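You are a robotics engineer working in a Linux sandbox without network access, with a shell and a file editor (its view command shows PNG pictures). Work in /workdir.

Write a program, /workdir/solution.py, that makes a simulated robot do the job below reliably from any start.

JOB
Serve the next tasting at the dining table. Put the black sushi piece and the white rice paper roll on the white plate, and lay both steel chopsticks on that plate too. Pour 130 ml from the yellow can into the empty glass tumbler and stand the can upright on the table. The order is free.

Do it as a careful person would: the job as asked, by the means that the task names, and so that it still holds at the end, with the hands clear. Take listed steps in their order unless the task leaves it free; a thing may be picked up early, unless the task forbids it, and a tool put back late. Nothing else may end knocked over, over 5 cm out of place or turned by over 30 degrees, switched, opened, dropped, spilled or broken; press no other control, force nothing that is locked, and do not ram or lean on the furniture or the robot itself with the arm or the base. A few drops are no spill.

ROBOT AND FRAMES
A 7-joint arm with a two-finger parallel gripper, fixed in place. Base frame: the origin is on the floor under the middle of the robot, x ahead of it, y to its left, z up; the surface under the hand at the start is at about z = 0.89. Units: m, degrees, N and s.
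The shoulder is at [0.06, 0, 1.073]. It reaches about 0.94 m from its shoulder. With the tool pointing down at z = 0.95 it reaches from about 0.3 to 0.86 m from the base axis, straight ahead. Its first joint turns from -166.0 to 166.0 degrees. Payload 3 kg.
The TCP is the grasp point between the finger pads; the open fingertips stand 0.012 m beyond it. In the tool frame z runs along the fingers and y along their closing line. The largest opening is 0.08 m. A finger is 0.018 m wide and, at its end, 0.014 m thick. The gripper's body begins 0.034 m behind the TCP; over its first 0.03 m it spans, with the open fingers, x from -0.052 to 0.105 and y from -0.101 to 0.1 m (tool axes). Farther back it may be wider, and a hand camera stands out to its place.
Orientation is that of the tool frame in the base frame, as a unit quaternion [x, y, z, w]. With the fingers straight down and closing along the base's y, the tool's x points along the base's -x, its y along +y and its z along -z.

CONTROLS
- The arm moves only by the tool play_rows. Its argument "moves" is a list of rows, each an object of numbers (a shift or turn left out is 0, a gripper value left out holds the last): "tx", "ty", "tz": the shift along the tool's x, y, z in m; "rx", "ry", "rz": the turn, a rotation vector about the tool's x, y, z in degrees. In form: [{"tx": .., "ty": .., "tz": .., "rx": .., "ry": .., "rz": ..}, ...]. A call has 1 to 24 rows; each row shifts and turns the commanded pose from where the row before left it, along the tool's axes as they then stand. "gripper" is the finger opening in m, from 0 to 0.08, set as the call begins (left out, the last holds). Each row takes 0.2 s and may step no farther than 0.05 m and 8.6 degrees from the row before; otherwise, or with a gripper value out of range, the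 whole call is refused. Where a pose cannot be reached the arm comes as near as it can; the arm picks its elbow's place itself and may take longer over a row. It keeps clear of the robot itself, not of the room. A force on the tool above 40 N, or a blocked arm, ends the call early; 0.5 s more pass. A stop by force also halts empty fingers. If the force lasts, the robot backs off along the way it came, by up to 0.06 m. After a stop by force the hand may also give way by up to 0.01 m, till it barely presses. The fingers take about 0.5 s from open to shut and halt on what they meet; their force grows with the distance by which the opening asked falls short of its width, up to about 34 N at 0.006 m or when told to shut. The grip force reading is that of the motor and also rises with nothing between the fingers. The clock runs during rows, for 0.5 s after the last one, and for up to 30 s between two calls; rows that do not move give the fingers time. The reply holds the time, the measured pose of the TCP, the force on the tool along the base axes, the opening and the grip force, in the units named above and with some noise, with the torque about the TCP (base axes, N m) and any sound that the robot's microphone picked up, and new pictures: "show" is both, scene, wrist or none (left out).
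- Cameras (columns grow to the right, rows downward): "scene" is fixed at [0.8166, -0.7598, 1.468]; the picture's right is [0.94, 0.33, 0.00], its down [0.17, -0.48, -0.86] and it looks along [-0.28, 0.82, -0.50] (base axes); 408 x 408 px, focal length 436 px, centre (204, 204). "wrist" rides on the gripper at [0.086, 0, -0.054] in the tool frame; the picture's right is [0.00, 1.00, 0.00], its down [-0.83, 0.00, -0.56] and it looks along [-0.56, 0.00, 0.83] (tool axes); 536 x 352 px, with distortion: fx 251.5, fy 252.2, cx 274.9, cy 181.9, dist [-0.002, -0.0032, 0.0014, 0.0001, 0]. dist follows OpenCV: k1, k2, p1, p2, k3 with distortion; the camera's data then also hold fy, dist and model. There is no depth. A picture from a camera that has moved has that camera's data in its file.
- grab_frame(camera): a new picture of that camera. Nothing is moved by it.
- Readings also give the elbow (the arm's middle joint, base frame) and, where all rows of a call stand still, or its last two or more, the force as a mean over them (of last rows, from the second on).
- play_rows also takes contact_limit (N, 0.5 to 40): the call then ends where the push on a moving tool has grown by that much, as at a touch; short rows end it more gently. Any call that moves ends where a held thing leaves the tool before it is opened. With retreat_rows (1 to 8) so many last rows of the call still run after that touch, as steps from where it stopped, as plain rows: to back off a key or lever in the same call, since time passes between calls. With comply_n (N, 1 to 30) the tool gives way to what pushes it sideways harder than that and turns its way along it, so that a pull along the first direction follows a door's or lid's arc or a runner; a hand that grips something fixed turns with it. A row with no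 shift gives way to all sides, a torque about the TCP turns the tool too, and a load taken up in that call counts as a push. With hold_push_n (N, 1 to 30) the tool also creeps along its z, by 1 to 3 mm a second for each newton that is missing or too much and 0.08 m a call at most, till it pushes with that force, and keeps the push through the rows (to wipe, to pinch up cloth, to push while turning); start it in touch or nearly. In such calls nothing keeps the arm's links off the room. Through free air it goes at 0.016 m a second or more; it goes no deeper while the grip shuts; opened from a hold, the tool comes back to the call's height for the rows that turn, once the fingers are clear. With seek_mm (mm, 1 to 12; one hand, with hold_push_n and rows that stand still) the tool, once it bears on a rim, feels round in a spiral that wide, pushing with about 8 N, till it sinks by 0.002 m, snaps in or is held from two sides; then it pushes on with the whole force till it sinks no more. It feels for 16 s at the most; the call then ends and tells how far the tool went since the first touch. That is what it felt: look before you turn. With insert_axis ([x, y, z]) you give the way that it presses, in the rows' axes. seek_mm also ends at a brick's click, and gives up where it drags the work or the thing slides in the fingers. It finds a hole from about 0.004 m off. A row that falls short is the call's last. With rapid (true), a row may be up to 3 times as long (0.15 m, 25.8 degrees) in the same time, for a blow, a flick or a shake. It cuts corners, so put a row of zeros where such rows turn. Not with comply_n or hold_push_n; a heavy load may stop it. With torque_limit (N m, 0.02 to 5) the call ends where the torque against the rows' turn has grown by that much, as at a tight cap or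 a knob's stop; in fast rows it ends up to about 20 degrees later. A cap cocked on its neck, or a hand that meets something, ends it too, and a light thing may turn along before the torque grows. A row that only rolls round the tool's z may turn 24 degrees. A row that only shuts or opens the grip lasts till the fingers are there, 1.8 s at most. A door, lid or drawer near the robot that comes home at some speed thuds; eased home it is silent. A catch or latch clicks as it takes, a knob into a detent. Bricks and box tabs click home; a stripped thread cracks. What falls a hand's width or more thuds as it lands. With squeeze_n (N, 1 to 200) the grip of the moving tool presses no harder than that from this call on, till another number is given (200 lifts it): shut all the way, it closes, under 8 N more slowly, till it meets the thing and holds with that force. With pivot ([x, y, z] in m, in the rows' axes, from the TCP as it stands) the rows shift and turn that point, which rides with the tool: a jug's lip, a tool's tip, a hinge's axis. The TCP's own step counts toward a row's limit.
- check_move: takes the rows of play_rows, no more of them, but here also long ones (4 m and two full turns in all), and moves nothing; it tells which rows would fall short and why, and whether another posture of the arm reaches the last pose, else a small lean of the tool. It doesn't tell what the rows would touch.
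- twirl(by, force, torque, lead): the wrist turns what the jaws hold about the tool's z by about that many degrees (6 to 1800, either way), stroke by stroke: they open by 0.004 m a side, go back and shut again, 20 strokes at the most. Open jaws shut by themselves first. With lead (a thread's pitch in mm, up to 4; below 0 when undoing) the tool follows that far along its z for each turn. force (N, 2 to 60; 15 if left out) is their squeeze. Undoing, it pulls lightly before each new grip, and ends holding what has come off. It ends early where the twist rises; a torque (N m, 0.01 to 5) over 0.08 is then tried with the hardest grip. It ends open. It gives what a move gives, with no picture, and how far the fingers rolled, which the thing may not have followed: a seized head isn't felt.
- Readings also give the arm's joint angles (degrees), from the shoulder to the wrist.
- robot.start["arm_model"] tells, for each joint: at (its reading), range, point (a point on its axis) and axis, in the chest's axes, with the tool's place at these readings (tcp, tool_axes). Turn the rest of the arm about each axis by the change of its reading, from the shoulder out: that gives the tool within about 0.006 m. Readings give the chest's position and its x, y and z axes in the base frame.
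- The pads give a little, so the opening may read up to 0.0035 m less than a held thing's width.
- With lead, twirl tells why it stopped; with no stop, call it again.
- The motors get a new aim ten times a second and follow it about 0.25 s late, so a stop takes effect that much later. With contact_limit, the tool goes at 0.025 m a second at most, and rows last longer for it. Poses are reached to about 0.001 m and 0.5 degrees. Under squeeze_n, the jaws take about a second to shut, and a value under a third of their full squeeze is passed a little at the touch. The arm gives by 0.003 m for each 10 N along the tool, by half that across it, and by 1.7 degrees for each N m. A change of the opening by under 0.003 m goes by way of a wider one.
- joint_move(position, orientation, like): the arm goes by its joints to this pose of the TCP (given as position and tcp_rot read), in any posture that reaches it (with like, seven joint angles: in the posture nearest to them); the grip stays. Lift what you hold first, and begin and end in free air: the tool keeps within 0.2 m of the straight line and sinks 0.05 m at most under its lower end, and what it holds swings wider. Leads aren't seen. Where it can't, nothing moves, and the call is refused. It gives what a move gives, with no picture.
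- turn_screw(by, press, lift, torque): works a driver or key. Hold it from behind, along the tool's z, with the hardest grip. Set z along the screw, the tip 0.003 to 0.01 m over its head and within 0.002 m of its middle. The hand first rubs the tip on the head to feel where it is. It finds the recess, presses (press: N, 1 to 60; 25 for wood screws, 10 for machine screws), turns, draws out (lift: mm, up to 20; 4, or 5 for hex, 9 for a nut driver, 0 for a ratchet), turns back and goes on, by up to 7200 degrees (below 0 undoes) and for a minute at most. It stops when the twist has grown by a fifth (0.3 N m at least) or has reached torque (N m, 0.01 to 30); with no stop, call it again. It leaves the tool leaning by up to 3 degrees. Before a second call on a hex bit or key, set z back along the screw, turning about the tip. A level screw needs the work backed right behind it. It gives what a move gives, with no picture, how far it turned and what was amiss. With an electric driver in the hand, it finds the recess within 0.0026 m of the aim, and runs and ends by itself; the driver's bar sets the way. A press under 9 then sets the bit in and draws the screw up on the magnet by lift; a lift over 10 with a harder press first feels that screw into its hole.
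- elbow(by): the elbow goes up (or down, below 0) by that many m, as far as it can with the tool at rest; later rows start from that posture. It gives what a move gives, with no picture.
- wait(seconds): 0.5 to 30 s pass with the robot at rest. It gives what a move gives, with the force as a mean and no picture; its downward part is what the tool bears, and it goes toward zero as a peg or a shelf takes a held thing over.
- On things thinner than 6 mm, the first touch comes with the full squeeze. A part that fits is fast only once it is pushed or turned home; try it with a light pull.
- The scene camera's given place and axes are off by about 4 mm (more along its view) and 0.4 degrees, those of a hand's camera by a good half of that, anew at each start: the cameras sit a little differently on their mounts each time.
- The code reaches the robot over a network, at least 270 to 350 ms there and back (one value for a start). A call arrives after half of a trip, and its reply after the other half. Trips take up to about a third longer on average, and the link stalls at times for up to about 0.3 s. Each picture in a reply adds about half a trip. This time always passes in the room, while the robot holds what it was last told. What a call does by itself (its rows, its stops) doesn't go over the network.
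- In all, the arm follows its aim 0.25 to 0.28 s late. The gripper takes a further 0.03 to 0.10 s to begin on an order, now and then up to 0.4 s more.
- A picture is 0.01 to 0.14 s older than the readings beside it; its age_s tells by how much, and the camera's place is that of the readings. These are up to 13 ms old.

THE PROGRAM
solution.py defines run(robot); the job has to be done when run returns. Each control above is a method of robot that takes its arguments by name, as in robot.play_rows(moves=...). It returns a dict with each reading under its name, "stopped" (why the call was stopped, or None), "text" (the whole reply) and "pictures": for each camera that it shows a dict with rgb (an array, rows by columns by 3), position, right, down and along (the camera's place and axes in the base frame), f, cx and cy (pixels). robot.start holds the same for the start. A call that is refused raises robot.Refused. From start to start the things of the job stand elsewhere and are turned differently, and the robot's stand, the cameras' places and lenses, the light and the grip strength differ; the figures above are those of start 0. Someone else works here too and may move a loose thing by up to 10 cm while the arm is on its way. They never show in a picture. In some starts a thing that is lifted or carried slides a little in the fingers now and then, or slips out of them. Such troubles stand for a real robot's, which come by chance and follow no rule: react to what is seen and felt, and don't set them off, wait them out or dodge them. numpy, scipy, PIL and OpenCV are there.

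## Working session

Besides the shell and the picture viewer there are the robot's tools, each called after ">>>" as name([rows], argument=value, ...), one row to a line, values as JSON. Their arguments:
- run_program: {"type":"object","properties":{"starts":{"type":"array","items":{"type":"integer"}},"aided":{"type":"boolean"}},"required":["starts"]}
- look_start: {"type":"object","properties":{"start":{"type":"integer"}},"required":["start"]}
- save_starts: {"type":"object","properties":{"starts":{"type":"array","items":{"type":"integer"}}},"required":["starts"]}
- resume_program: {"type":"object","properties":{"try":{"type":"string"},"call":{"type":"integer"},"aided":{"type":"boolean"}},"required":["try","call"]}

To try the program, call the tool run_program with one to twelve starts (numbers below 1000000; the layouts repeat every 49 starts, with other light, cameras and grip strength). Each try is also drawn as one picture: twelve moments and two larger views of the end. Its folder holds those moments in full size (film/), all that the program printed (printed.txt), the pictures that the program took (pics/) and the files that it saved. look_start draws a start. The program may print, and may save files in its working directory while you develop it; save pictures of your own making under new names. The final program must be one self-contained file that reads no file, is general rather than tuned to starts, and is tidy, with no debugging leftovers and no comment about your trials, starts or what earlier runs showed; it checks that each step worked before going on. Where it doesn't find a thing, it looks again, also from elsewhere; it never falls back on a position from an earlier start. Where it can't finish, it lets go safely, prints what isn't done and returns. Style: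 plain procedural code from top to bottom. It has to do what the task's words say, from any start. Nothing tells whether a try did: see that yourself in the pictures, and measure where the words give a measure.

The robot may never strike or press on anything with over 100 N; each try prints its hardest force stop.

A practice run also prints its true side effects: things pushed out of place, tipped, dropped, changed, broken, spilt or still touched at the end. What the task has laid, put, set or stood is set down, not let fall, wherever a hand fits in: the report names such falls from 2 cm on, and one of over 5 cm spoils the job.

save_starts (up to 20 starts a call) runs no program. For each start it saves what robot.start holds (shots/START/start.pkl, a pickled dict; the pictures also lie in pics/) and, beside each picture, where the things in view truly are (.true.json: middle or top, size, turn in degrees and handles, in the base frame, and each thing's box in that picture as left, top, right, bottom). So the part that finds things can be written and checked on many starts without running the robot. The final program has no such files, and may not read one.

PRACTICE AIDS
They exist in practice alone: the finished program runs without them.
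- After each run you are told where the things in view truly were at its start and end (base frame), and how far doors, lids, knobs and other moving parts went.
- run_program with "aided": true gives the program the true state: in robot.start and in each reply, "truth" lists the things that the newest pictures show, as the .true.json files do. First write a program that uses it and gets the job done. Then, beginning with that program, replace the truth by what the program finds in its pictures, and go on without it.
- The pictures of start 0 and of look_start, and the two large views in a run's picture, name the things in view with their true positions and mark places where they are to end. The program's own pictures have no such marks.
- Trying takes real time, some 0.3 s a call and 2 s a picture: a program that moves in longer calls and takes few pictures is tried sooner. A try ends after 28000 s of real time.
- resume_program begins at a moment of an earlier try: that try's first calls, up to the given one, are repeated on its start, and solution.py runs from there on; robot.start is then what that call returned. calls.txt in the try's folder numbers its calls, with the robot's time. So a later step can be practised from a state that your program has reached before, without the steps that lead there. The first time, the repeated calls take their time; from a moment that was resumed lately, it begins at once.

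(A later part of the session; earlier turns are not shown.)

>>> run_program(starts=[1,3,4,5,6,7,8,9,14,19,22,32], aided=true)

```text
start 1: the program ran to its end; ended at 1020 s after 305 calls; force stops 0; side effects: none; picture: runs/013_start1/film.png
truly, at the start (base frame, m): steel chopstick middle [0.399, -0.674, 0.893], turned 25.0 degrees; side plate middle [0.318, -0.338, 0.9], turned -21.0 degrees; sushi piece middle [0.595, -0.434, 0.958]; rice paper roll middle [0.755, -0.418, 0.966]; sparkling water can middle [0.957, -0.097, 0.95], turned 171.0 degrees; tumbler middle [0.492, 0.101, 0.936], turned 72.0 degrees; pickled cabbage bit middle [0.576, -0.248, 0.95], turned -90.0 degrees; teaspoon middle [0.575, -0.02, 0.897], turned 6.0 degrees; courgette lasagne middle [0.745, -0.199, 0.963]; pickled cabbage bit middle [0.57, -0.321, 0.949], turned -90.0 degrees; steel fork middle [0.773, -0.128, 0.955], turned -11.0 degrees; pickled cabbage bit middle [0.579, -0.339, 0.948], turned -90.0 degrees; nut cheese crumb middle [0.703, -0.279, 0.951], turned -90.0 degrees; brown paper liner middle [0.757, -0.217, 0.945]; nut cheese crumb middle [0.73, -0.303, 0.948], turned -90.0 degrees; nut cheese crumb middle [0.755, -0.301, 0.949], turned -90.0 degrees
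truly, at the end (base frame, m): steel chopstick middle [0.286, -0.288, 0.913], turned 37.0 degrees; side plate middle [0.319, -0.339, 0.9], turned -22.0 degrees; steel chopstick middle [0.298, -0.311, 0.913], turned -143.0 degrees; sushi piece middle [0.37, -0.325, 0.91]; rice paper roll middle [0.311, -0.369, 0.918]; sparkling water can middle [0.407, 0.187, 0.95], turned 120.0 degrees; tumbler middle [0.492, 0.101, 0.936], turned 72.0 degrees; pickled cabbage bit middle [0.57, -0.321, 0.949], turned -90.0 degrees; pickled cabbage bit middle [0.579, -0.339, 0.948], turned -90.0 degrees; bamboo serving board middle [0.71, -0.334, 0.917], turned -86.0 degrees; dessert takeaway box left flap middle [0.626, -0.625, 0.98], turned to 88.0 degrees (shut 0.0, open 100.0); courgette lasagne middle [0.745, -0.199, 0.963]; brown paper liner middle [0.757, -0.217, 0.945]; teaspoon middle [0.575, -0.02, 0.897], turned 6.0 degrees; chocolate cookie sandwich middle [0.75, -0.51, 0.965]
truly, parts that move: dessert takeaway box left flap turns from 0 (shut) to 100 (open) degrees: 88 at the start, 88 to 88 on the way, 88 at the end; dessert takeaway box front flap turns from 0 (shut) to 100 (open) degrees: 100 at the start, 100 to 100 on the way, 100 at the end; dessert takeaway box back flap turns from 0 (shut) to 100 (open) degrees: 86 at the start, 86 to 86 on the way, 86 at the end; dessert takeaway box right flap turns from 0 (shut) to 100 (open) degrees: 104 at the start, 104 to 104 on the way, 104 at the end; lasagne takeaway box front flap turns from 0 (shut) to 100 (open) degrees: 84 at the start, 84 to 84 on the way, 84 at the end; lasagne takeaway box left flap turns from 0 (shut) to 100 (open) degrees: 90 at the start, 90 to 90 on the way, 90 at the end; ring pull turns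 from 0 (shut) to 80 (open) degrees: 16 at the start, 15.9 to 16 on the way, 15.9 at the end
/runs/013_start1 24
Poured 131 ml by weight.

start 3: the program ran to its end; ended at 961 s after 301 calls; force stops 0; side effects: none; picture: runs/013_start3/film.png
truly, at the start (base frame, m): steel chopstick middle [0.428, 0.148, 0.893], turned -80.0 degrees; side plate middle [0.24, 0.305, 0.9], turned -146.0 degrees; steel chopstick middle [0.63, 0.025, 0.893], turned -21.0 degrees; sushi piece middle [0.586, 0.397, 0.958]; rice paper roll middle [0.688, 0.522, 0.966]; sparkling water can middle [0.375, 0.762, 0.95], turned -40.0 degrees; tumbler middle [0.162, 0.507, 0.936], turned 13.0 degrees; ring pull middle [0.382, 0.756, 1.012], turned to 16.0 degrees (shut 0.0, open 80.0); pickled cabbage bit middle [0.441, 0.515, 0.95], turned -45.0 degrees; teaspoon middle [0.279, 0.675, 0.897], turned 51.0 degrees
truly, at the end (base frame, m): steel chopstick middle [0.259, 0.361, 0.913], turned -15.0 degrees; side plate middle [0.24, 0.303, 0.9], turned -147.0 degrees; steel chopstick middle [0.252, 0.334, 0.913], turned -16.0 degrees; sushi piece middle [0.284, 0.268, 0.91]; rice paper roll middle [0.21, 0.286, 0.918]; sparkling water can middle [0.031, 0.53, 0.95], turned -160.0 degrees; tumbler middle [0.162, 0.507, 0.936], turned 13.0 degrees; teaspoon middle [0.279, 0.675, 0.897], turned 51.0 degrees; bamboo serving board middle [0.596, 0.549, 0.917], turned -40.0 degrees
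truly, parts that move: ring pull turns from 0 (shut) to 80 (open) degrees: 16 at the start, 15.9 to 16 on the way, 15.9 at the end; dessert takeaway box left flap turns from 0 (shut) to 100 (open) degrees: 88 at the start, 88 to 88 on the way, 88 at the end; dessert takeaway box front flap turns from 0 (shut) to 100 (open) degrees: 100 at the start, 100 to 100 on the way, 100 at the end; dessert takeaway box back flap turns from 0 (shut) to 100 (open) degrees: 86 at the start, 86 to 86 on the way, 86 at the end; dessert takeaway box right flap turns from 0 (shut) to 100 (open) degrees: 104 at the start, 104 to 104 on the way, 104 at the end; lasagne takeaway box front flap turns from 0 (shut) to 100 (open) degrees: 84 at the start, 84 to 84 on the way, 84 at the end; lasagne takeaway box left flap turns from 0 (shut) to 100 (open) degrees: 90 at the start, 90 to 90 on the way, 90 at the end; lasagne takeaway box back flap turns from 0 (shut) to 100 (open) degrees: 62 at the start, 62 to 62 on the way, 62 at the end
/runs/013_start3 24
Poured 128 ml by weight.

start 4: the program ran to its end; ended at 1047 s after 335 calls; force stops 0; side effects: none; picture: runs/013_start4/film.png
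truly, at the start (base frame, m): steel chopstick middle [0.593, -0.023, 0.893], turned 56.0 degrees; side plate middle [0.388, 0.122, 0.9], turned -101.0 degrees; steel chopstick middle [0.696, -0.152, 0.893], turned -5.0 degrees; sushi piece middle [0.727, 0.185, 0.958]; rice paper roll middle [0.829, 0.31, 0.966]; sparkling water can middle [0.554, 0.595, 0.95], turned 72.0 degrees; tumbler middle [0.226, 0.366, 0.936], turned -161.0 degrees; teaspoon middle [0.421, 0.463, 0.897], turned 51.0 degrees; ring pull middle [0.557, 0.604, 1.012], turned to 16.0 degrees (shut 0.0, open 80.0); pickled cabbage bit middle [0.582, 0.303, 0.95], turned -45.0 degrees; dip dish middle [0.481, 0.672, 0.905], turned -45.0 degrees
truly, at the end (base frame, m): steel chopstick middle [0.409, 0.144, 0.913], turned 138.0 degrees; side plate middle [0.388, 0.118, 0.9], turned -104.0 degrees; steel chopstick middle [0.431, 0.158, 0.913], turned -41.0 degrees; sushi piece middle [0.412, 0.071, 0.91]; rice paper roll middle [0.353, 0.117, 0.918]; sparkling water can middle [0.097, 0.413, 0.95], turned -177.0 degrees; tumbler middle [0.226, 0.366, 0.936], turned -161.0 degrees; pickled cabbage bit middle [0.582, 0.303, 0.95], turned -45.0 degrees; teaspoon middle [0.421, 0.463, 0.897], turned 51.0 degrees; courgette lasagne middle [0.668, 0.457, 0.963]; bamboo serving board middle [0.738, 0.337, 0.917], turned -40.0 degrees; brown paper liner middle [0.689, 0.453, 0.945]
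truly, parts that move: ring pull turns from 0 (shut) to 80 (open) degrees: 16 at the start, 15.9 to 16 on the way, 15.9 at the end; dessert takeaway box left flap turns from 0 (shut) to 100 (open) degrees: 88 at the start, 88 to 88 on the way, 88 at the end; dessert takeaway box front flap turns from 0 (shut) to 100 (open) degrees: 100 at the start, 100 to 100 on the way, 100 at the end; dessert takeaway box back flap turns from 0 (shut) to 100 (open) degrees: 86 at the start, 86 to 86 on the way, 86 at the end; dessert takeaway box right flap turns from 0 (shut) to 100 (open) degrees: 104 at the start, 104 to 104 on the way, 104 at the end; lasagne takeaway box front flap turns from 0 (shut) to 100 (open) degrees: 84 at the start, 84 to 84 on the way, 84 at the end; lasagne takeaway box left flap turns from 0 (shut) to 100 (open) degrees: 90 at the start, 90 to 90 on the way, 90 at the end
/runs/013_start4 26
Poured 130 ml by weight.

start 5: the program ran to its end; ended at 1268 s after 342 calls; force stops 0; side effects: none; picture: runs/013_start5/film.png
truly, at the start (base frame, m): steel chopstick middle [0.523, 0.051, 0.893], turned 22.0 degrees; side plate middle [0.39, 0.197, 0.9], turned -117.0 degrees; steel chopstick middle [0.6, -0.073, 0.893], turned -128.0 degrees; sushi piece middle [0.692, 0.22, 0.958]; rice paper roll middle [0.794, 0.345, 0.966]; sparkling water can middle [0.519, 0.634, 0.95], turned -40.0 degrees; tumbler middle [0.272, 0.392, 0.936], turned -113.0 degrees; pickled cabbage bit middle [0.595, 0.282, 0.949], turned -45.0 degrees; pickled cabbage bit middle [0.547, 0.338, 0.95], turned -45.0 degrees
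truly, at the end (base frame, m): steel chopstick middle [0.419, 0.202, 0.913], turned -76.0 degrees; side plate middle [0.388, 0.194, 0.9], turned -119.0 degrees; steel chopstick middle [0.445, 0.207, 0.913], turned -76.0 degrees; sushi piece middle [0.383, 0.141, 0.91]; rice paper roll middle [0.36, 0.213, 0.918]; sparkling water can middle [0.133, 0.422, 0.95], turned 172.0 degrees; tumbler middle [0.272, 0.392, 0.936], turned -113.0 degrees; pickled cabbage bit middle [0.547, 0.338, 0.95], turned -45.0 degrees; pickled cabbage bit middle [0.595, 0.282, 0.949], turned -45.0 degrees; pickled cabbage bit middle [0.614, 0.276, 0.948], turned -45.0 degrees; teaspoon middle [0.385, 0.499, 0.897], turned 51.0 degrees; nut cheese crumb middle [0.659, 0.407, 0.951], turned -45.0 degrees; courgette lasagne middle [0.632, 0.493, 0.963]; brown paper liner middle [0.653, 0.489, 0.945]; bamboo serving board middle [0.703, 0.372, 0.917], turned -40.0 degrees; steel fork middle [0.602, 0.563, 0.955], turned 34.0 degrees
truly, parts that move: ring pull turns from 0 (shut) to 80 (open) degrees: 16 at the start, 15.9 to 16 on the way, 16 at the end; dessert takeaway box left flap turns from 0 (shut) to 100 (open) degrees: 88 at the start, 88 to 88 on the way, 88 at the end; dessert takeaway box front flap turns from 0 (shut) to 100 (open) degrees: 100 at the start, 100 to 100 on the way, 100 at the end; dessert takeaway box back flap turns from 0 (shut) to 100 (open) degrees: 86 at the start, 86 to 86 on the way, 86 at the end; dessert takeaway box right flap turns from 0 (shut) to 100 (open) degrees: 104 at the start, 104 to 104 on the way, 104 at the end; lasagne takeaway box front flap turns from 0 (shut) to 100 (open) degrees: 84 at the start, 84 to 84 on the way, 84 at the end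; lasagne takeaway box left flap turns from 0 (shut) to 100 (open) degrees: 90 at the start, 90 to 90 on the way, 90 at the end
/runs/013_start5 24
Trouble: the can slipped out of the fingers.
Poured 131 ml by weight.

start 6: the program ran to its end; ended at 1068 s after 332 calls; force stops 0; side effects: none; picture: runs/013_start6/film.png
truly, at the start (base frame, m): steel chopstick middle [0.552, -0.105, 0.893], turned -77.0 degrees; side plate middle [0.39, 0.11, 0.9], turned -112.0 degrees; steel chopstick middle [0.706, -0.125, 0.893], turned -137.0 degrees; sushi piece middle [0.657, 0.185, 0.958]; rice paper roll middle [0.759, 0.31, 0.966]; sparkling water can middle [0.316, 0.62, 0.95], turned -147.0 degrees; tumbler middle [0.124, 0.276, 0.936], turned -70.0 degrees; pickled cabbage bit middle [0.559, 0.247, 0.949], turned -45.0 degrees; pickled cabbage bit middle [0.512, 0.303, 0.95], turned -45.0 degrees; pickled cabbage bit middle [0.73, 0.257, 0.951], turned -45.0 degrees; dessert takeaway box left flap middle [0.814, 0.072, 0.98], turned to 88.0 degrees (shut 0.0, open 100.0); nut cheese crumb middle [0.624, 0.371, 0.951], turned -45.0 degrees; bamboo serving board middle [0.667, 0.337, 0.917], turned -40.0 degrees; nut cheese crumb middle [0.66, 0.373, 0.948], turned -45.0 degrees; chocolate cookie sandwich middle [0.819, 0.243, 0.965]; nut cheese crumb middle [0.627, 0.41, 0.949], turned -48.0 degrees
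truly, at the end (base frame, m): steel chopstick middle [0.415, 0.161, 0.913], turned -27.0 degrees; side plate middle [0.39, 0.109, 0.9], turned -113.0 degrees; steel chopstick middle [0.405, 0.136, 0.913], turned -27.0 degrees; sushi piece middle [0.425, 0.066, 0.911]; rice paper roll middle [0.357, 0.101, 0.918]; sparkling water can middle [0.251, 0.328, 0.95], turned 3.0 degrees; tumbler middle [0.124, 0.276, 0.936], turned -70.0 degrees; pickled cabbage bit middle [0.559, 0.247, 0.949], turned -45.0 degrees; pickled cabbage bit middle [0.579, 0.241, 0.948], turned -45.0 degrees; pickled cabbage bit middle [0.512, 0.303, 0.95], turned -45.0 degrees
truly, parts that move: dessert takeaway box left flap turns from 0 (shut) to 100 (open) degrees: 88 at the start, 88 to 88 on the way, 88 at the end; ring pull turns from 0 (shut) to 80 (open) degrees: 16 at the start, 15.9 to 16 on the way, 15.9 at the end; dessert takeaway box front flap turns from 0 (shut) to 100 (open) degrees: 100 at the start, 100 to 100 on the way, 100 at the end; dessert takeaway box right flap turns from 0 (shut) to 100 (open) degrees: 104 at the start, 104 to 104 on the way, 104 at the end; dessert takeaway box back flap turns from 0 (shut) to 100 (open) degrees: 86 at the start, 86 to 86 on the way, 86 at the end; lasagne takeaway box left flap turns from 0 (shut) to 100 (open) degrees: 90 at the start, 90 to 90 on the way, 90 at the end
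/runs/013_start6 24
Trouble: the fingers did not get hold of the chopstick.
Poured 128 ml by weight.

start 7: the simulator could not run this start; take another

start 8: the program ran to its end; ended at 1165 s after 377 calls; force stops 0; side effects: none; picture: runs/013_start8/film.png
truly, at the start (base frame, m): steel chopstick middle [0.585, -0.099, 0.893], turned -113.0 degrees; side plate middle [0.427, 0.195, 0.9], turned -49.0 degrees; steel chopstick middle [0.806, -0.179, 0.893], turned 120.0 degrees; sushi piece middle [0.727, 0.185, 0.958]; rice paper roll middle [0.829, 0.31, 0.966]; sparkling water can middle [0.583, 0.622, 0.95], turned 94.0 degrees; tumbler middle [0.249, 0.256, 0.936], turned 31.0 degrees; pickled cabbage bit middle [0.582, 0.303, 0.95], turned -45.0 degrees; pickled cabbage bit middle [0.63, 0.247, 0.949], turned -45.0 degrees
truly, at the end (base frame, m): steel chopstick middle [0.435, 0.253, 0.913], turned -1.0 degrees; side plate middle [0.427, 0.195, 0.9], turned -49.0 degrees; steel chopstick middle [0.425, 0.227, 0.913], turned 178.0 degrees; sushi piece middle [0.478, 0.172, 0.91]; rice paper roll middle [0.401, 0.175, 0.918]; sparkling water can middle [0.173, 0.37, 0.95], turned 158.0 degrees; tumbler middle [0.249, 0.256, 0.936], turned 31.0 degrees; pickled cabbage bit middle [0.582, 0.303, 0.95], turned -45.0 degrees; nut cheese crumb middle [0.694, 0.371, 0.951], turned -45.0 degrees; bamboo serving board middle [0.738, 0.337, 0.917], turned -40.0 degrees; nut cheese crumb middle [0.697, 0.41, 0.949], turned -48.0 degrees; courgette lasagne middle [0.668, 0.457, 0.963]; teaspoon middle [0.421, 0.463, 0.897], turned 51.0 degrees; nut cheese crumb middle [0.746, 0.392, 0.949], turned -45.0 degrees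; brown paper liner middle [0.689, 0.453, 0.945]; dessert takeaway box left flap middle [0.885, 0.072, 0.98], turned to 88.0 degrees (shut 0.0, open 100.0)
truly, parts that move: ring pull turns from 0 (shut) to 80 (open) degrees: 16 at the start, 15.8 to 16 on the way, 15.8 at the end; dessert takeaway box left flap turns from 0 (shut) to 100 (open) degrees: 88 at the start, 88 to 88 on the way, 88 at the end; dessert takeaway box front flap turns from 0 (shut) to 100 (open) degrees: 100 at the start, 100 to 100 on the way, 100 at the end; dessert takeaway box back flap turns from 0 (shut) to 100 (open) degrees: 86 at the start, 86 to 86 on the way, 86 at the end; dessert takeaway box right flap turns from 0 (shut) to 100 (open) degrees: 104 at the start, 104 to 104 on the way, 104 at the end; lasagne takeaway box front flap turns from 0 (shut) to 100 (open) degrees: 84 at the start, 84 to 84 on the way, 84 at the end; lasagne takeaway box left flap turns from 0 (shut) to 100 (open) degrees: 90 at the start, 90 to 90 on the way, 90 at the end
/runs/013_start8 24
Poured 131 ml by weight.

start 9: the simulator could not run this start; take another

start 14: the simulator could not run this start; take another

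start 19: the program ran to its end; ended at 985 s after 302 calls; force stops 0; side effects: none; picture: runs/013_start19/film.png
truly, at the start (base frame, m): steel chopstick middle [0.28, -0.464, 0.893], turned 82.0 degrees; side plate middle [0.331, -0.189, 0.9], turned 86.0 degrees; steel chopstick middle [0.458, -0.607, 0.893], turned -72.0 degrees; sushi piece middle [0.595, -0.434, 0.958]; rice paper roll middle [0.755, -0.418, 0.966]; sparkling water can middle [0.973, -0.082, 0.95], turned -166.0 degrees; tumbler middle [0.432, 0.095, 0.936], turned -27.0 degrees
truly, at the end (base frame, m): steel chopstick middle [0.38, -0.218, 0.913], turned 55.0 degrees; side plate middle [0.331, -0.189, 0.9], turned 86.0 degrees; steel chopstick middle [0.355, -0.208, 0.913], turned -125.0 degrees; sushi piece middle [0.284, -0.217, 0.91]; rice paper roll middle [0.326, -0.155, 0.918]; sparkling water can middle [0.392, 0.197, 0.95], turned 124.0 degrees; tumbler middle [0.432, 0.095, 0.936], turned -27.0 degrees; pickled cabbage bit middle [0.576, -0.248, 0.95], turned -90.0 degrees; pickled cabbage bit middle [0.57, -0.321, 0.949], turned -90.0 degrees; pickled cabbage bit middle [0.579, -0.339, 0.948], turned -90.0 degrees; teaspoon middle [0.575, -0.02, 0.897], turned 6.0 degrees; nut cheese crumb middle [0.703, -0.279, 0.951], turned -90.0 degrees; courgette lasagne middle [0.745, -0.199, 0.963]; brown paper liner middle [0.757, -0.217, 0.945]; bamboo serving board middle [0.71, -0.334, 0.917], turned -86.0 degrees; steel fork middle [0.773, -0.128, 0.955], turned -11.0 degrees
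truly, parts that move: dessert takeaway box left flap turns from 0 (shut) to 100 (open) degrees: 88 at the start, 88 to 88 on the way, 88 at the end; dessert takeaway box front flap turns from 0 (shut) to 100 (open) degrees: 100 at the start, 100 to 100 on the way, 100 at the end; dessert takeaway box back flap turns from 0 (shut) to 100 (open) degrees: 86 at the start, 86 to 86 on the way, 86 at the end; lasagne takeaway box left flap turns from 0 (shut) to 100 (open) degrees: 90 at the start, 90 to 90 on the way, 90 at the end; dessert takeaway box right flap turns from 0 (shut) to 100 (open) degrees: 104 at the start, 104 to 104 on the way, 104 at the end; lasagne takeaway box front flap turns from 0 (shut) to 100 (open) degrees: 84 at the start, 84 to 84 on the way, 84 at the end; ring pull turns from 0 (shut) to 80 (open) degrees: 16 at the start, 15.9 to 16 on the way, 15.9 at the end
runs/013_start19 24
Poured 136 ml by weight.

start 22: the simulator could not run this start; take another

start 32: the program ran to its end; ended at 965 s after 318 calls; force stops 0; side effects: none; picture: runs/013_start32/film.png
truly, at the start (base frame, m): steel chopstick middle [0.607, -0.138, 0.893], turned -121.0 degrees; side plate middle [0.42, 0.085, 0.9], turned -55.0 degrees; steel chopstick middle [0.586, -0.043, 0.893], turned 52.0 degrees; sushi piece middle [0.657, 0.185, 0.958]; rice paper roll middle [0.759, 0.31, 0.966]; sparkling water can middle [0.45, 0.791, 0.95], turned -162.0 degrees; tumbler middle [0.175, 0.168, 0.936], turned -62.0 degrees
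truly, at the end (base frame, m): steel chopstick middle [0.474, 0.112, 0.913], turned -60.0 degrees; side plate middle [0.419, 0.084, 0.9], turned -56.0 degrees; steel chopstick middle [0.448, 0.102, 0.913], turned 118.0 degrees; sushi piece middle [0.425, 0.029, 0.91]; rice paper roll middle [0.387, 0.096, 0.918]; sparkling water can middle [0.287, 0.307, 0.95], turned -47.0 degrees; tumbler middle [0.175, 0.168, 0.936], turned -62.0 degrees; pickled cabbage bit middle [0.559, 0.247, 0.949], turned -45.0 degrees; pickled cabbage bit middle [0.579, 0.241, 0.948], turned -45.0 degrees; pickled cabbage bit middle [0.512, 0.303, 0.95], turned -45.0 degrees; dessert takeaway box left flap middle [0.814, 0.072, 0.98], turned to 88.0 degrees (shut 0.0, open 100.0)
truly, parts that move: ring pull turns from 0 (shut) to 80 (open) degrees: 16 at the start, 15.9 to 16 on the way, 15.9 at the end; dessert takeaway box left flap turns from 0 (shut) to 100 (open) degrees: 88 at the start, 88 to 88 on the way, 88 at the end; dessert takeaway box front flap turns from 0 (shut) to 100 (open) degrees: 100 at the start, 100 to 100 on the way, 100 at the end; lasagne takeaway box left flap turns from 0 (shut) to 100 (open) degrees: 90 at the start, 90 to 90 on the way, 90 at the end; dessert takeaway box back flap turns from 0 (shut) to 100 (open) degrees: 86 at the start, 86 to 86 on the way, 86 at the end; dessert takeaway box right flap turns from 0 (shut) to 100 (open) degrees: 104 at the start, 104 to 104 on the way, 104 at the end; lasagne takeaway box front flap turns from 0 (shut) to 100 (open) degrees: 84 at the start, 84 to 84 on the way, 84 at the end; lasagne takeaway box back flap turns from 0 (shut) to 100 (open) degrees: 62 at the start, 62 to 62 on the way, 62 at the end
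runs/013_start32 24
Trouble: the chopstick may have been moved.
Poured 128 ml by weight.
```

```bash
cd /workdir; free -g | head -2; for s in 7 9 14 22; do echo == $s; ls runs/013_start$s 2>&1 | tr '\n' ' '; wc -l runs/013_start$s/log.txt; tail -3 runs/013_start$s/log.txt | cut -c1-170; done; for s in 1 3 4 5 6 8 19 32; do echo == $s; grep -h "TROUBLE\|STOP\|REFUSED\|SOUND\|CHECK\|is_unmoved.*False" runs/013_start$s/log.txt | cut -c1-220; done
```

```text
               total        used        free      shared  buff/cache   available
Mem:               3           0           3           0           0           3
== 7
log.txt pics printed.txt solution.py 166 runs/013_start7/log.txt
1145.3    slide n82 -2 [ 2. -0. -0.] [-23.  -0.  32.] true tilt 84 0.0638
1158.3 weigh (8,) -1.2 121.3 tilt 86.6
1189.1 weigh (30,) -1.1 131.5 tilt 86.6
== 9
calls.txt dev.pkl film film.png log.txt pics printed.txt solution.py 165 runs/013_start9/log.txt
1149.8    see_roll [2v n86] roll [0.4872 0.1255] yaw 90 sc 0.97
1149.8 locate roll -> roll [0.4872 0.1255] yaw 90 sc 0.97 [0.5086 0.053  1.1232] 0.0796 
1149.8 serve roll -> None [0.5086 0.053  1.1232] 0.0796 
== 14
dev.pkl log.txt pics printed.txt solution.py 277 runs/013_start14/log.txt
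1216.5    see_roll [2v n175] roll [0.193  0.1802] yaw 25 sc 0.94
1216.5 locate roll -> roll [0.193  0.1802] yaw 25 sc 0.94 [0.2541 0.1355 1.1229] 0.08 
1216.5 serve roll -> None [0.2541 0.1355 1.1229] 0.08 
== 22
log.txt pics printed.txt solution.py 133 runs/013_start22/log.txt
1162.9 weigh (30,) -1.06 137.6 tilt 85.7
1224.7 weigh (60,) -1.135 130.0 tilt 85.7
1224.7 pour_portion {'offset': -45, 'toward': np.float64(137.53093379922564), 'cost': np.float64(0.45622735497 -> True [0.432  0.0872 1.0273] 0.0634 
== 1
== 3
 887.1 REFUSED joint_move was refused: it found no way there; nothing moved
== 4
== 5
 437.6 STOP play_rows stopped in row 8: the held thing left the tool; the commanded pose is now the measured one
 439.4 TROUBLE in follow the can slipped out of the fingers [0.4466 0.5291 1.0433] 0.0
== 6
 197.1 TROUBLE in pick the fingers did not get hold of the chopstick [ 0.7079 -0.1247  0.9033] 0.0299
== 8
== 19
== 32
 180.9 is_unmoved chopstick 2 [ 0.5871 -0.0447] yaw 51 sc 0.72 -> False [ 0.5877 -0.0444  0.9688] 0.0801 
 180.9 TROUBLE in pick the chopstick may have been moved [ 0.5877 -0.0444  0.9688] 0.0801
```

```bash
cd /workdir; sed -n '/locate tumbler/,/serve_drink/p' runs/013_start5/log.txt | cut -c1-150 | grep -v "see_tumbler"; echo; for s in 1 3 4 6 8 19 32; do echo == $s; grep "pick can" runs/013_start$s/log.txt | awk '{print $NF, $(NF-1)}' | tr '\n' ';'; grep "slide n" runs/013_start$s/log.txt | tail -2 | cut -c1-120; grep "weigh" runs/013_start$s/log.txt | awk '{printf "%s:%s%s ", $NF,$(NF-2),$3}'; echo; done
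```

```text
 402.9 locate tumbler -> tumbler [0.2722 0.3925] yaw 0 sc 0.73 [0.2939 0.4838 1.1153] 0.0797 
 402.9 possible_pours -> <126> [0.2939 0.4838 1.1153] 0.0797 
 413.8    see_can [2v n46] can [0.5197 0.6342] yaw 0 sc 0.44
 413.8 locate can -> can [0.5197 0.6342] yaw 0 sc 0.44 open 144 [0.5889 0.5483 1.1106] 0.0797 
 413.8 can_grasps 69 ([0.52, 0.63, 0.988], 45, -135, -0.45)
 420.2    see_can [1v n47] can [0.5193 0.6341] yaw 0 sc 0.38
 420.2    see_can [1v n47] can [0.5193 0.6341] yaw 0 sc 0.38
 420.2 is_unmoved can [0.5197 0.6342] yaw 0 sc 0.44 open 144 -> True [0.528  0.5862 1.0342] 0.0797 
 433.2 pick can [0.5197 0.6342] yaw 0 sc 0.44 open 144 <69> -> None [0.5195 0.6289 1.0063] 0.0649 25.6
 437.6 STOP play_rows stopped in row 8: the held thing left the tool; the commanded pose is now the measured one
 439.4 TROUBLE in follow the can slipped out of the fingers [0.4466 0.5291 1.0433] 0.0
 449.7 locate tumbler -> tumbler [0.2724 0.3921] yaw 0 sc 0.71 [0.3373 0.4611 1.116 ] 0.08 
 449.7 possible_pours -> <126> [0.3373 0.4611 1.116 ] 0.08 
 459.0    see_can [2v n52] can [0.4901 0.6037] yaw 0 sc 0.44
 459.0    see_can [1v n52] can [0.4901 0.6037] yaw 0 sc 0.44
 459.0    see_can [1v n52] can [0.49   0.6038] yaw 0 sc 0.45
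 465.9    see_can [2v n54] can [0.4897 0.6032] yaw 0 sc 0.42
 465.9 locate can -> can [0.4897 0.6032] yaw 0 sc 0.42 open 141 [0.426  0.5137 1.1107] 0.08 
 465.9 can_grasps 72 ([0.49, 0.599, 0.988], 45, -135, -0.16)
 477.4    see_can [1v n55] can [0.4894 0.6031] yaw 0 sc 0.39
 477.4    see_can [1v n55] can [0.4894 0.6031] yaw 0 sc 0.39
 477.4 is_unmoved can [0.4897 0.6032] yaw 0 sc 0.42 open 141 -> True [0.4971 0.5538 1.0336] 0.08 
 490.5 pick can [0.4897 0.6032] yaw 0 sc 0.42 open 141 <72> -> None [0.4891 0.5994 1.0072] 0.0643 26.4
 505.0 carry <38> <38> -> 0 [0.1899 0.4145 1.1016] 0.0643 
 505.0    slide n57 2 [0. 0. 0.] [-26.   0.  29.] true tilt 0 0.0643
 602.5 weigh (90,) -2.407 0.0 tilt 0.0
 606.8    slide n59 0 [0. 0. 0.] [-26.  -0.  29.] true tilt 48 0.0643
 618.0    slide n61 0 [0. 0. 0.] [-25.   0.  30.] true tilt 63 0.0643
 630.4 weigh (8,) -2.35 5.8 tilt 63.0
 633.1    slide n62 0 [0. 0. 0.] [-25.   0.  30.] true tilt 67 0.0643
 645.7 weigh (8,) -2.31 9.9 tilt 67.0
 648.2    slide n63 0 [0. 0. 0.] [-25.   0.  30.] true tilt 71 0.0643
 660.8 weigh (8,) -2.22 19.0 tilt 71.0
 663.3    slide n64 0 [0. 0. 0.] [-25.   0.  29.] true tilt 75 0.0643
 676.0 weigh (8,) -1.86 55.7 tilt 75.0
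 678.5    slide n65 0 [0. 0. 0.] [-25.  -0.  29.] true tilt 79 0.0643
 691.1 weigh (8,) -1.56 86.3 tilt 79.0
 722.0 weigh (30,) -1.59 83.2 tilt 79.0
 724.7    slide n66 0 [0. 0. 0.] [-25.   0.  30.] true tilt 83 0.0642
 737.3 weigh (8,) -1.19 124.0 tilt 83.0
 768.1 weigh (30,) -1.18 125.0 tilt 83.0
 830.0 weigh (60,) -1.275 115.4 tilt 83.0
 831.5    slide n67 -2 [0. 0. 0.] [-25.   0.  30.] true tilt 83 0.0642
 844.2 weigh (8,) -1.17 126.1 tilt 84.1
 875.1 weigh (30,) -1.18 125.0 tilt 84.1
 936.8 weigh (60,) -1.18 125.0 tilt 84.1
 938.3    slide n68 4 [-0. -0. -0.] [-25.  -0.  30.] true tilt 84 0.0642
 951.0 weigh (8,) -1.21 122.0 tilt 84.5
 981.9 weigh (30,) -1.19 124.0 tilt 84.5
1043.7 weigh (60,) -1.19 124.0 tilt 84.5
1045.0    slide n69 4 [-0. -0. -0.] [-25.  -0.  30.] true tilt 85 0.0642
1057.4 weigh (8,) -1.14 129.1 tilt 85.1
1088.3 weigh (30,) -1.13 130.1 tilt 85.1
1150.0 weigh (60,) -1.115 131.7 tilt 85.1
1150.0 pour_portion {'offset': 45, 'toward': np.float64(-13.446412347340981), 'cost': np.float64(-0.2748354183 -> True [0.2381 0.4021 1.0267] 0.0642 
1157.9    slide n70 4 [-0. -0. -0.] [-24.   0.  30.] true tilt 1 0.0642
1166.5 carry <221> -> 0 [0.1329 0.4207 1.0683] 0.0642 
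1166.5    slide n71 4 [-0. -0. -0.] [-24.  -0.  30.] true tilt 3 0.0642
1181.9 lower_to_touch 0.9890938817032716 0.026 1.5 -> None [0.1339 0.4217 0.99  ] 0.0642 
1191.0 stand_can -> None [0.104  0.4558 1.1005] 0.0798 
1191.0 serve_drink -> None [0.104  0.4558 1.1005] 0.0798 

== 1
22.1 0.0635; 913.4    slide n62 4 [-0.  0. -0.] [-19.   0.  32.] true tilt 5 0.0633
 922.2    slide n63 6 [-1. -0. -1.] [-20.   0.  33.] true tilt 2 0.0633
0.0:0.0(90,) 63.0:-2.0(8,) 67.0:-7.1(8,) 71.0:12.2(8,) 75.0:17.3(8,) 79.0:54.0(8,) 83.0:68.3(8,) 87.0:117.2(8,) 87.0:115.2(30,) 88.4:130.5(8,) 88.4:123.3(30,) 88.4:125.4(60,) 88.9:130.5(8,) 88.9:131.5(30,) 88.9:131.5(60,) 
== 3
23.6 0.0647; 855.4    slide n60 28 [-10.  -1.  -5.] [-6. -0. 40.] true tilt 24 0.0634
 864.4    slide n61 28 [-9. -1. -5.] [-6. -0. 41.] true tilt 1 0.0634
0.0:0.0(90,) 63.0:7.1(8,) 67.0:7.1(8,) 71.0:29.6(8,) 75.0:58.1(8,) 79.0:104.0(8,) 79.0:92.8(30,) 82.5:127.4(8,) 82.5:118.2(30,) 82.5:124.4(60,) 83.2:123.3(8,) 83.2:127.4(30,) 83.2:127.9(60,) 
== 4
23.1 0.0638;22.9 0.0635; 946.5    slide n69 0 [-0. -0. -0.] [-23.  -0.  29.] true tilt 1 0.0634
 955.1    slide n70 0 [-0. -0. -0.] [-23.  -0.  29.] true tilt 1 0.0634
0.0:0.0(90,) 63.0:0.3(8,) 67.0:-1.7(8,) 71.0:2.4(8,) 75.0:60.5(8,) 79.0:81.9(8,) 83.0:108.4(8,) 83.0:108.4(30,) 85.0:120.6(8,) 85.0:127.8(30,) 85.0:126.2(60,) 85.3:131.8(8,) 85.3:128.8(30,) 85.3:130.8(60,) 
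== 6
23.1 0.0645; 962.0    slide n68 0 [-1. -0. -1.] [-22.  -0.  31.] true tilt 2 0.0644
 970.8    slide n69 0 [0. 0. 0.] [-21.  -0.  31.] true tilt 2 0.0644
0.0:0.0(90,) 63.0:-7.5(8,) 67.0:-5.4(8,) 71.0:17.0(8,) 75.0:45.5(8,) 79.0:78.2(8,) 83.0:105.7(8,) 83.0:111.8(30,) 84.7:123.0(8,) 84.7:123.0(30,) 84.7:123.5(60,) 85.3:134.2(8,) 85.3:125.0(30,) 85.3:129.6(60,) 
== 8
21.0 0.0645;20.5 0.0642;20.7 0.0649;1057.2    slide n81 0 [0. 0. 0.] [-24.  -0.  29.] true tilt 0 0.0648
1066.4    slide n82 0 [0. 0. 0.] [-24.  -0.  28.] true tilt 1 0.0648
0.0:0.0(90,) 0.0:-0.2(60,) 63.0:-4.8(8,) 67.0:9.5(8,) 71.0:19.7(8,) 75.0:48.3(8,) 79.0:90.0(8,) 79.0:84.9(30,) 83.0:120.6(8,) 83.0:113.5(30,) 84.5:128.8(8,) 84.5:128.8(30,) 84.5:132.3(60,) 
== 19
25.7 0.0646; 882.3    slide n61 0 [0. 0. 0.] [-23.   0.  29.] true tilt 1 0.0645
 891.3    slide n62 0 [0. 0. 0.] [-23.  -1.  29.] true tilt 1 0.0645
0.0:0.0(90,) 63.0:2.7(8,) 67.0:6.8(8,) 71.0:15.0(8,) 75.0:49.6(8,) 79.0:75.1(8,) 83.0:113.8(8,) 83.0:114.8(30,) 84.4:132.2(8,) 84.4:124.0(30,) 84.4:126.1(60,) 84.9:129.1(8,) 84.9:136.3(30,) 84.9:136.3(60,) 
== 32
22.9 0.064; 860.5    slide n68 4 [-1. -0. -1.] [-22.   0.  32.] true tilt 7 0.0634
 872.1    slide n69 4 [-1. -0. -1.] [-22.   0.  32.] true tilt 1 0.0634
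0.0:0.0(90,) 63.0:1.0(8,) 67.0:0.0(8,) 71.0:1.0(8,) 75.0:15.3(8,) 79.0:43.8(8,) 83.0:70.3(8,) 87.0:104.0(8,) 87.0:106.0(30,) 89.3:131.5(8,) 89.3:131.5(30,) 89.3:126.4(60,) 
```

```bash
cd /workdir; ls -l --time-style=full-iso runs/013_start*/log.txt | awk '{print $7,$9}' | cut -c1-8,19-; for s in 7 9 14 22; do echo == $s; cat runs/013_start$s/printed.txt; grep -h "TROUBLE\|STOP\|REFUSED\|SOUND\|CHECK" runs/013_start$s/log.txt | cut -c1-200; done; for s in 3 8 32 7 22; do echo == $s; grep "slide n\|pick can\|stand_can\|pour_portion" runs/013_start$s/log.txt | cut -c1-110; done
```

```text
21:34:37 runs/013_start1/log.txt
21:39:31 runs/013_start14/log.txt
21:33:34 runs/013_start19/log.txt
21:39:38 runs/013_start22/log.txt
21:34:50 runs/013_start3/log.txt
21:34:23 runs/013_start32/log.txt
21:36:26 runs/013_start4/log.txt
21:38:31 runs/013_start5/log.txt
21:37:13 runs/013_start6/log.txt
21:38:45 runs/013_start7/log.txt
21:37:59 runs/013_start8/log.txt
21:38:46 runs/013_start9/log.txt
== 7
/runs/013_start7 28
Trouble: the chopstick slipped out of the fingers.
Trouble: the chopstick slipped out of the fingers.
Trouble: the chopstick slipped out of the fingers.
Trouble: a move was stopped: stopped in row 1: the held thing left the tool; the commanded pose is now the measured one.
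 212.0 STOP play_rows stopped in row 9: the held thing left the tool; the commanded pose is now the measured one
 213.9 TROUBLE in follow the chopstick slipped out of the fingers [ 0.6624 -0.1273  0.9226] 0.0001
 297.1 STOP play_rows stopped in row 10: the held thing left the tool; the commanded pose is now the measured one
 298.9 TROUBLE in follow the chopstick slipped out of the fingers [ 0.6458 -0.0275  1.0206] 0.0001
 377.6 TROUBLE in follow the chopstick slipped out of the fingers [ 0.6656 -0.0634  0.9529] 0.0
 378.6 STOP play_rows stopped in row 1: the held thing left the tool; the commanded pose is now the measured one
 380.5 TROUBLE in follow a move was stopped: stopped in row 1: the held thing left the tool; the commanded pose is now the measured one [ 0.6654 -0.0634  0.953 ] 0.0
== 9
/runs/013_start9 24
Trouble: there is no way to carry the chopstick there.
Poured 132 ml by weight.
 199.8 CHECK would fall short: row 1 (row 1: the arm is stretched; short by 0.051 m and 0.0 degrees; another posture of the arm reaches the last pose)
 199.8 CHECK would fall short: row 1 (row 1: the arm is stretched; short by 0.051 m and 0.0 degrees; another posture of the arm reaches the last pose)
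 199.8 TROUBLE in carry there is no way to carry the chopstick there [ 0.9195 -0.1932  0.9239] 0.003
 199.8 CHECK would fall short: row 1, 2 (row 1: the arm is stretched; short by 0.05 m and 0.0 degrees; no clear posture reaches the last pose from here; it does with the tool turned by [-8.0, -26.0, 1
 199.8 TROUBLE in carry there is no way to carry the chopstick there [ 0.9195 -0.1932  0.9239] 0.003
== 14
runs/013_start14 24
Trouble: the chopstick slipped out of the fingers.
Trouble: the chopstick slipped out of the fingers.
Trouble: the chopstick slipped out of the fingers.
Trouble: the can slipped out of the fingers.
Trouble: the can was not found.
Trouble: the can was not found.
Trouble: the can was not found.
Trouble: the can was not found.
Not done: pouring and standing the can down (the can was not found).
 120.6 STOP play_rows stopped in row 5: the held thing left the tool; the commanded pose is now the measured one
 122.5 TROUBLE in follow the chopstick slipped out of the fingers [ 0.5795 -0.1618  0.9225] 0.0002
 184.8 STOP play_rows stopped in row 14: the held thing left the tool; the commanded pose is now the measured one
 186.8 TROUBLE in follow the chopstick slipped out of the fingers [0.543  0.0244 0.9299] 0.0
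 358.9 STOP play_rows stopped in row 13: the held thing left the tool; the commanded pose is now the measured one
 360.7 TROUBLE in follow the chopstick slipped out of the fingers [0.4006 0.2281 0.9506] 0.0
 731.8 REFUSED joint_move was refused: it found no way there; nothing moved
 731.8 REFUSED joint_move was refused: it found no way there; nothing moved
 731.8 REFUSED joint_move was refused: it found no way there; nothing moved
 775.0 STOP play_rows stopped in row 10: the held thing left the tool; the commanded pose is now the measured one
 776.9 TROUBLE in follow the can slipped out of the fingers [0.2045 0.5381 1.0093] 0.0
 851.3 TROUBLE in locate the can was not found [0.158  0.4868 1.1104] 0.0796
 855.0 REFUSED joint_move was refused: it found no way there; nothing moved
 855.0 REFUSED joint_move was refused: it found no way there; nothing moved
 855.0 REFUSED joint_move was refused: it found no way there; nothing moved
 855.0 REFUSED joint_move was refused: it found no way there; nothing moved
 925.2 TROUBLE in locate the can was not found [0.0446 0.6085 1.1104] 0.0796
 999.5 TROUBLE in locate the can was not found [0.1576 0.487  1.1106] 0.0796
1003.3 REFUSED joint_move was refused: it found no way there; nothing moved
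1003.3 REFUSED joint_move was refused: it found no way there; nothing moved
1003.3 REFUSED joint_move was refused: it found no way there; nothing moved
1003.3 REFUSED joint_move was refused: it found no way there; nothing moved
1066.8 TROUBLE in locate the can was not found [0.0444 0.6085 1.1101] 0.0796
== 22
runs/013_start22 24
== 3
 406.2 pick can [0.3759 0.7617] yaw 0 sc 0.45 open 144 <62> -> None [0.3759 0.7564 1.0059] 0.0647 23.6
 419.2    slide n49 0 [0. 0. 0.] [-22.   0.  31.] true tilt 0 0.0647
 520.3    slide n51 4 [-0. -0. -0.] [-21.  -0.  31.] true tilt 46 0.0647
 532.4    slide n53 4 [ 1.  1. -2.] [-20.   0.  32.] true tilt 64 0.0647
 547.3    slide n54 4 [ 1.  1. -2.] [-21.  -1.  32.] true tilt 68 0.0647
 561.7    slide n55 4 [ 1.  1. -2.] [-21.  -0.  31.] true tilt 72 0.0647
 576.6    slide n56 4 [ 1.  1. -2.] [-20.  -0.  32.] true tilt 76 0.0647
 591.5    slide n57 4 [ 1.  1. -2.] [-21.   0.  31.] true tilt 80 0.0647
 636.9    slide n58 4 [-0. -0. -0.] [-20.   0.  32.] true tilt 83 0.0646
 743.1    slide n59 4 [ 1.  1. -2.] [-20.  -0.  32.] true tilt 84 0.0646
 847.9 pour_portion {'offset': 45, 'toward': np.float64(3.6591682823806764), 'cost': np.float64(-0.52526139406
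 855.4    slide n60 28 [-10.  -1.  -5.] [-6. -0. 40.] true tilt 24 0.0634
 864.4    slide n61 28 [-9. -1. -5.] [-6. -0. 41.] true tilt 1 0.0634
 887.1 stand_can -> None [0.0081 0.5416 1.1022] 0.08 
== 8
 441.3 pick can [0.5839 0.6221] yaw 0 sc 0.45 open 273 <63> -> None [0.5825 0.6176 1.0051] 0.0645 21.0
 441.3    slide n49 0 [0. 0. 0.] [-24.   0.  29.] true tilt 0 0.0645
 454.4    slide n50 0 [0. 0. 0.] [-24.   0.  29.] true tilt 0 0.0645
 473.9 stand_can <52> -> None [0.3362 0.4937 1.0991] 0.0801 
 509.5 pick can [0.364  0.5382] yaw 0 sc 0.43 open 282 <83> -> None [0.3601 0.5396 1.0065] 0.0642 20.5
 518.4    slide n57 0 [0. 0. 0.] [-25.  -0.  30.] true tilt 0 0.0642
 619.8    slide n59 -6 [ 2.  1. -0.] [-24.  -0.  30.] true tilt 48 0.0642
 629.0    slide n61 22 [-8.  0. -6.] [-14.   1.  37.] true tilt 45 0.0636
 629.0 pour_portion {'offset': -45, 'toward': np.float64(158.5754362475275), 'cost': np.float64(0.050444786125
 637.8    slide n62 22 [-8. -0. -5.] [-14.   1.  38.] true tilt 2 0.0636
 649.1    slide n63 22 [-8. -0. -6.] [-13.   1.  37.] true tilt 2 0.0636
 667.8 stand_can <52> -> None [0.3537 0.3904 1.0996] 0.0797 
 700.3 pick can [0.3315 0.3739] yaw 0 sc 0.33 open 174 <126> -> None [0.3317 0.3717 1.0047] 0.0649 20.7
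 710.7    slide n70 0 [0. 0. 0.] [-24.  -0.  28.] true tilt 0 0.0649
 781.2    slide n72 0 [0. 0. 0.] [-25.   0.  28.] true tilt 48 0.0649
 792.7    slide n74 0 [0. 0. 0.] [-25.  -1.  28.] true tilt 63 0.0649
 807.9    slide n75 0 [0. 0. 0.] [-24.  -0.  28.] true tilt 67 0.0649
 823.0    slide n76 0 [0. 0. 0.] [-25.   0.  28.] true tilt 71 0.0649
 838.2    slide n77 0 [0. 0. 0.] [-24.   0.  28.] true tilt 75 0.0649
 853.3    slide n78 0 [0. 0. 0.] [-25.  -0.  28.] true tilt 79 0.0649
 899.5    slide n79 0 [0. 0. 0.] [-25.  -0.  28.] true tilt 83 0.0648
 944.6    slide n80 0 [0. 0. 0.] [-25.  -0.  29.] true tilt 84 0.0648
1049.5 pour_portion {'offset': 45, 'toward': np.float64(-21.431206784941246), 'cost': np.float64(-0.3099919562
1057.2    slide n81 0 [0. 0. 0.] [-24.  -0.  29.] true tilt 0 0.0648
1066.4    slide n82 0 [0. 0. 0.] [-24.  -0.  28.] true tilt 1 0.0648
1089.0 stand_can -> None [0.1467 0.4157 1.1008] 0.0798 
== 32
 478.8 pick can [0.4507 0.7908] yaw 0 sc 0.47 open 15 <40> -> None [0.4504 0.7869 1.0062] 0.064 22.9
 497.3    slide n56 0 [ 0. -0.  0.] [-24.   0.  30.] true tilt 1 0.0635
 598.5    slide n58 -2 [0. 0. 0.] [-23.  -0.  32.] true tilt 45 0.0632
 609.9    slide n60 2 [-1. -0. -1.] [-23.   0.  33.] true tilt 59 0.0632
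 625.1    slide n61 4 [-1. -0. -1.] [-23.   1.  32.] true tilt 62 0.0632
 640.4    slide n62 -2 [0. 0. 0.] [-23.  -0.  32.] true tilt 66 0.0632
 655.4    slide n63 4 [-1. -0. -1.] [-23.   0.  32.] true tilt 70 0.0632
 671.0    slide n64 0 [0. 0. 0.] [-23.   1.  31.] true tilt 74 0.0632
 686.2    slide n65 -2 [0. 0. 0.] [-23.  -0.  32.] true tilt 78 0.0632
 701.6    slide n66 -2 [0. 0. 0.] [-23.   1.  32.] true tilt 82 0.0632
 747.1    slide n67 -2 [0. 0. 0.] [-23.  -0.  32.] true tilt 84 0.0632
 852.4 pour_portion {'offset': -45, 'toward': np.float64(115.32361697905782), 'cost': np.float64(0.28390020939
 860.5    slide n68 4 [-1. -0. -1.] [-22.   0.  32.] true tilt 7 0.0634
 872.1    slide n69 4 [-1. -0. -1.] [-22.   0.  32.] true tilt 1 0.0634
 891.5 stand_can -> None [0.3384 0.3097 1.0999] 0.0802 
== 7
 685.7 pick can [0.3249 0.5732] yaw 0 sc 0.43 open 12 <80> -> None [0.3227 0.5695 1.0067] 0.0642 24.8
 697.0    slide n70 2 [0. 0. 0.] [-25.  -0.  29.] true tilt 0 0.0642
 798.4    slide n72 0 [0. 0. 0.] [-25.  -0.  29.] true tilt 48 0.0642
 810.0    slide n74 0 [0. 0. 0.] [-25.   0.  30.] true tilt 63 0.0642
 825.3    slide n75 0 [0. 0. 0.] [-25.   0.  29.] true tilt 67 0.0642
 840.5    slide n76 0 [0. 0. 0.] [-25.   0.  30.] true tilt 71 0.0642
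 856.0    slide n77 0 [0. 0. 0.] [-25.   0.  30.] true tilt 75 0.0642
 871.3    slide n78 -2 [0. 0. 0.] [-25.   0.  30.] true tilt 78 0.0642
 886.9    slide n79 0 [ 2.  1. -1.] [-24.   1.  32.] true tilt 82 0.0638
 932.4    slide n80 -6 [1. 0. 2.] [-23.   1.  32.] true tilt 83 0.0638
1038.8    slide n81 -4 [ 2. -0. -0.] [-23.   0.  32.] true tilt 84 0.0638
1145.3    slide n82 -2 [ 2. -0. -0.] [-23.  -0.  32.] true tilt 84 0.0638
== 22
 494.7 pick can [0.7256 0.1611] yaw 0 sc 0.43 open 207 <80> -> None [0.7278 0.1653 1.0065] 0.0637 24.4
 502.2    slide n53 0 [0. 0. 0.] [-25.   1.  31.] true tilt 0 0.0637
 603.2    slide n55 0 [0. 0. 0.] [-24.  -0.  31.] true tilt 48 0.0637
 614.2    slide n57 -2 [0. 0. 0.] [-24.   0.  30.] true tilt 64 0.0637
 629.3    slide n58 -4 [ 0. -0.  0.] [-24.  -0.  31.] true tilt 67 0.0637
 644.9    slide n59 0 [0. 0. 0.] [-24.   0.  31.] true tilt 71 0.0637
 660.1    slide n60 0 [0. 0. 0.] [-25.  -1.  30.] true tilt 75 0.0637
 675.0    slide n61 -2 [0. 0. 0.] [-24.  -0.  31.] true tilt 79 0.0637
 690.4    slide n62 0 [0. 0. 0.] [-24.   0.  31.] true tilt 83 0.0636
 797.4    slide n63 0 [0. 0. 0.] [-24.   0.  31.] true tilt 83 0.0636
 904.9    slide n64 -2 [0. 0. 0.] [-24.   0.  31.] true tilt 84 0.0636
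1011.9    slide n65 2 [-0.  0. -0.] [-24.  -1.  32.] true tilt 85 0.0636
1118.9    slide n66 2 [-0.  0. -0.] [-24.   0.  31.] true tilt 85 0.0634
1224.7 pour_portion {'offset': -45, 'toward': np.float64(137.53093379922564), 'cost': np.float64(0.45622735497
```

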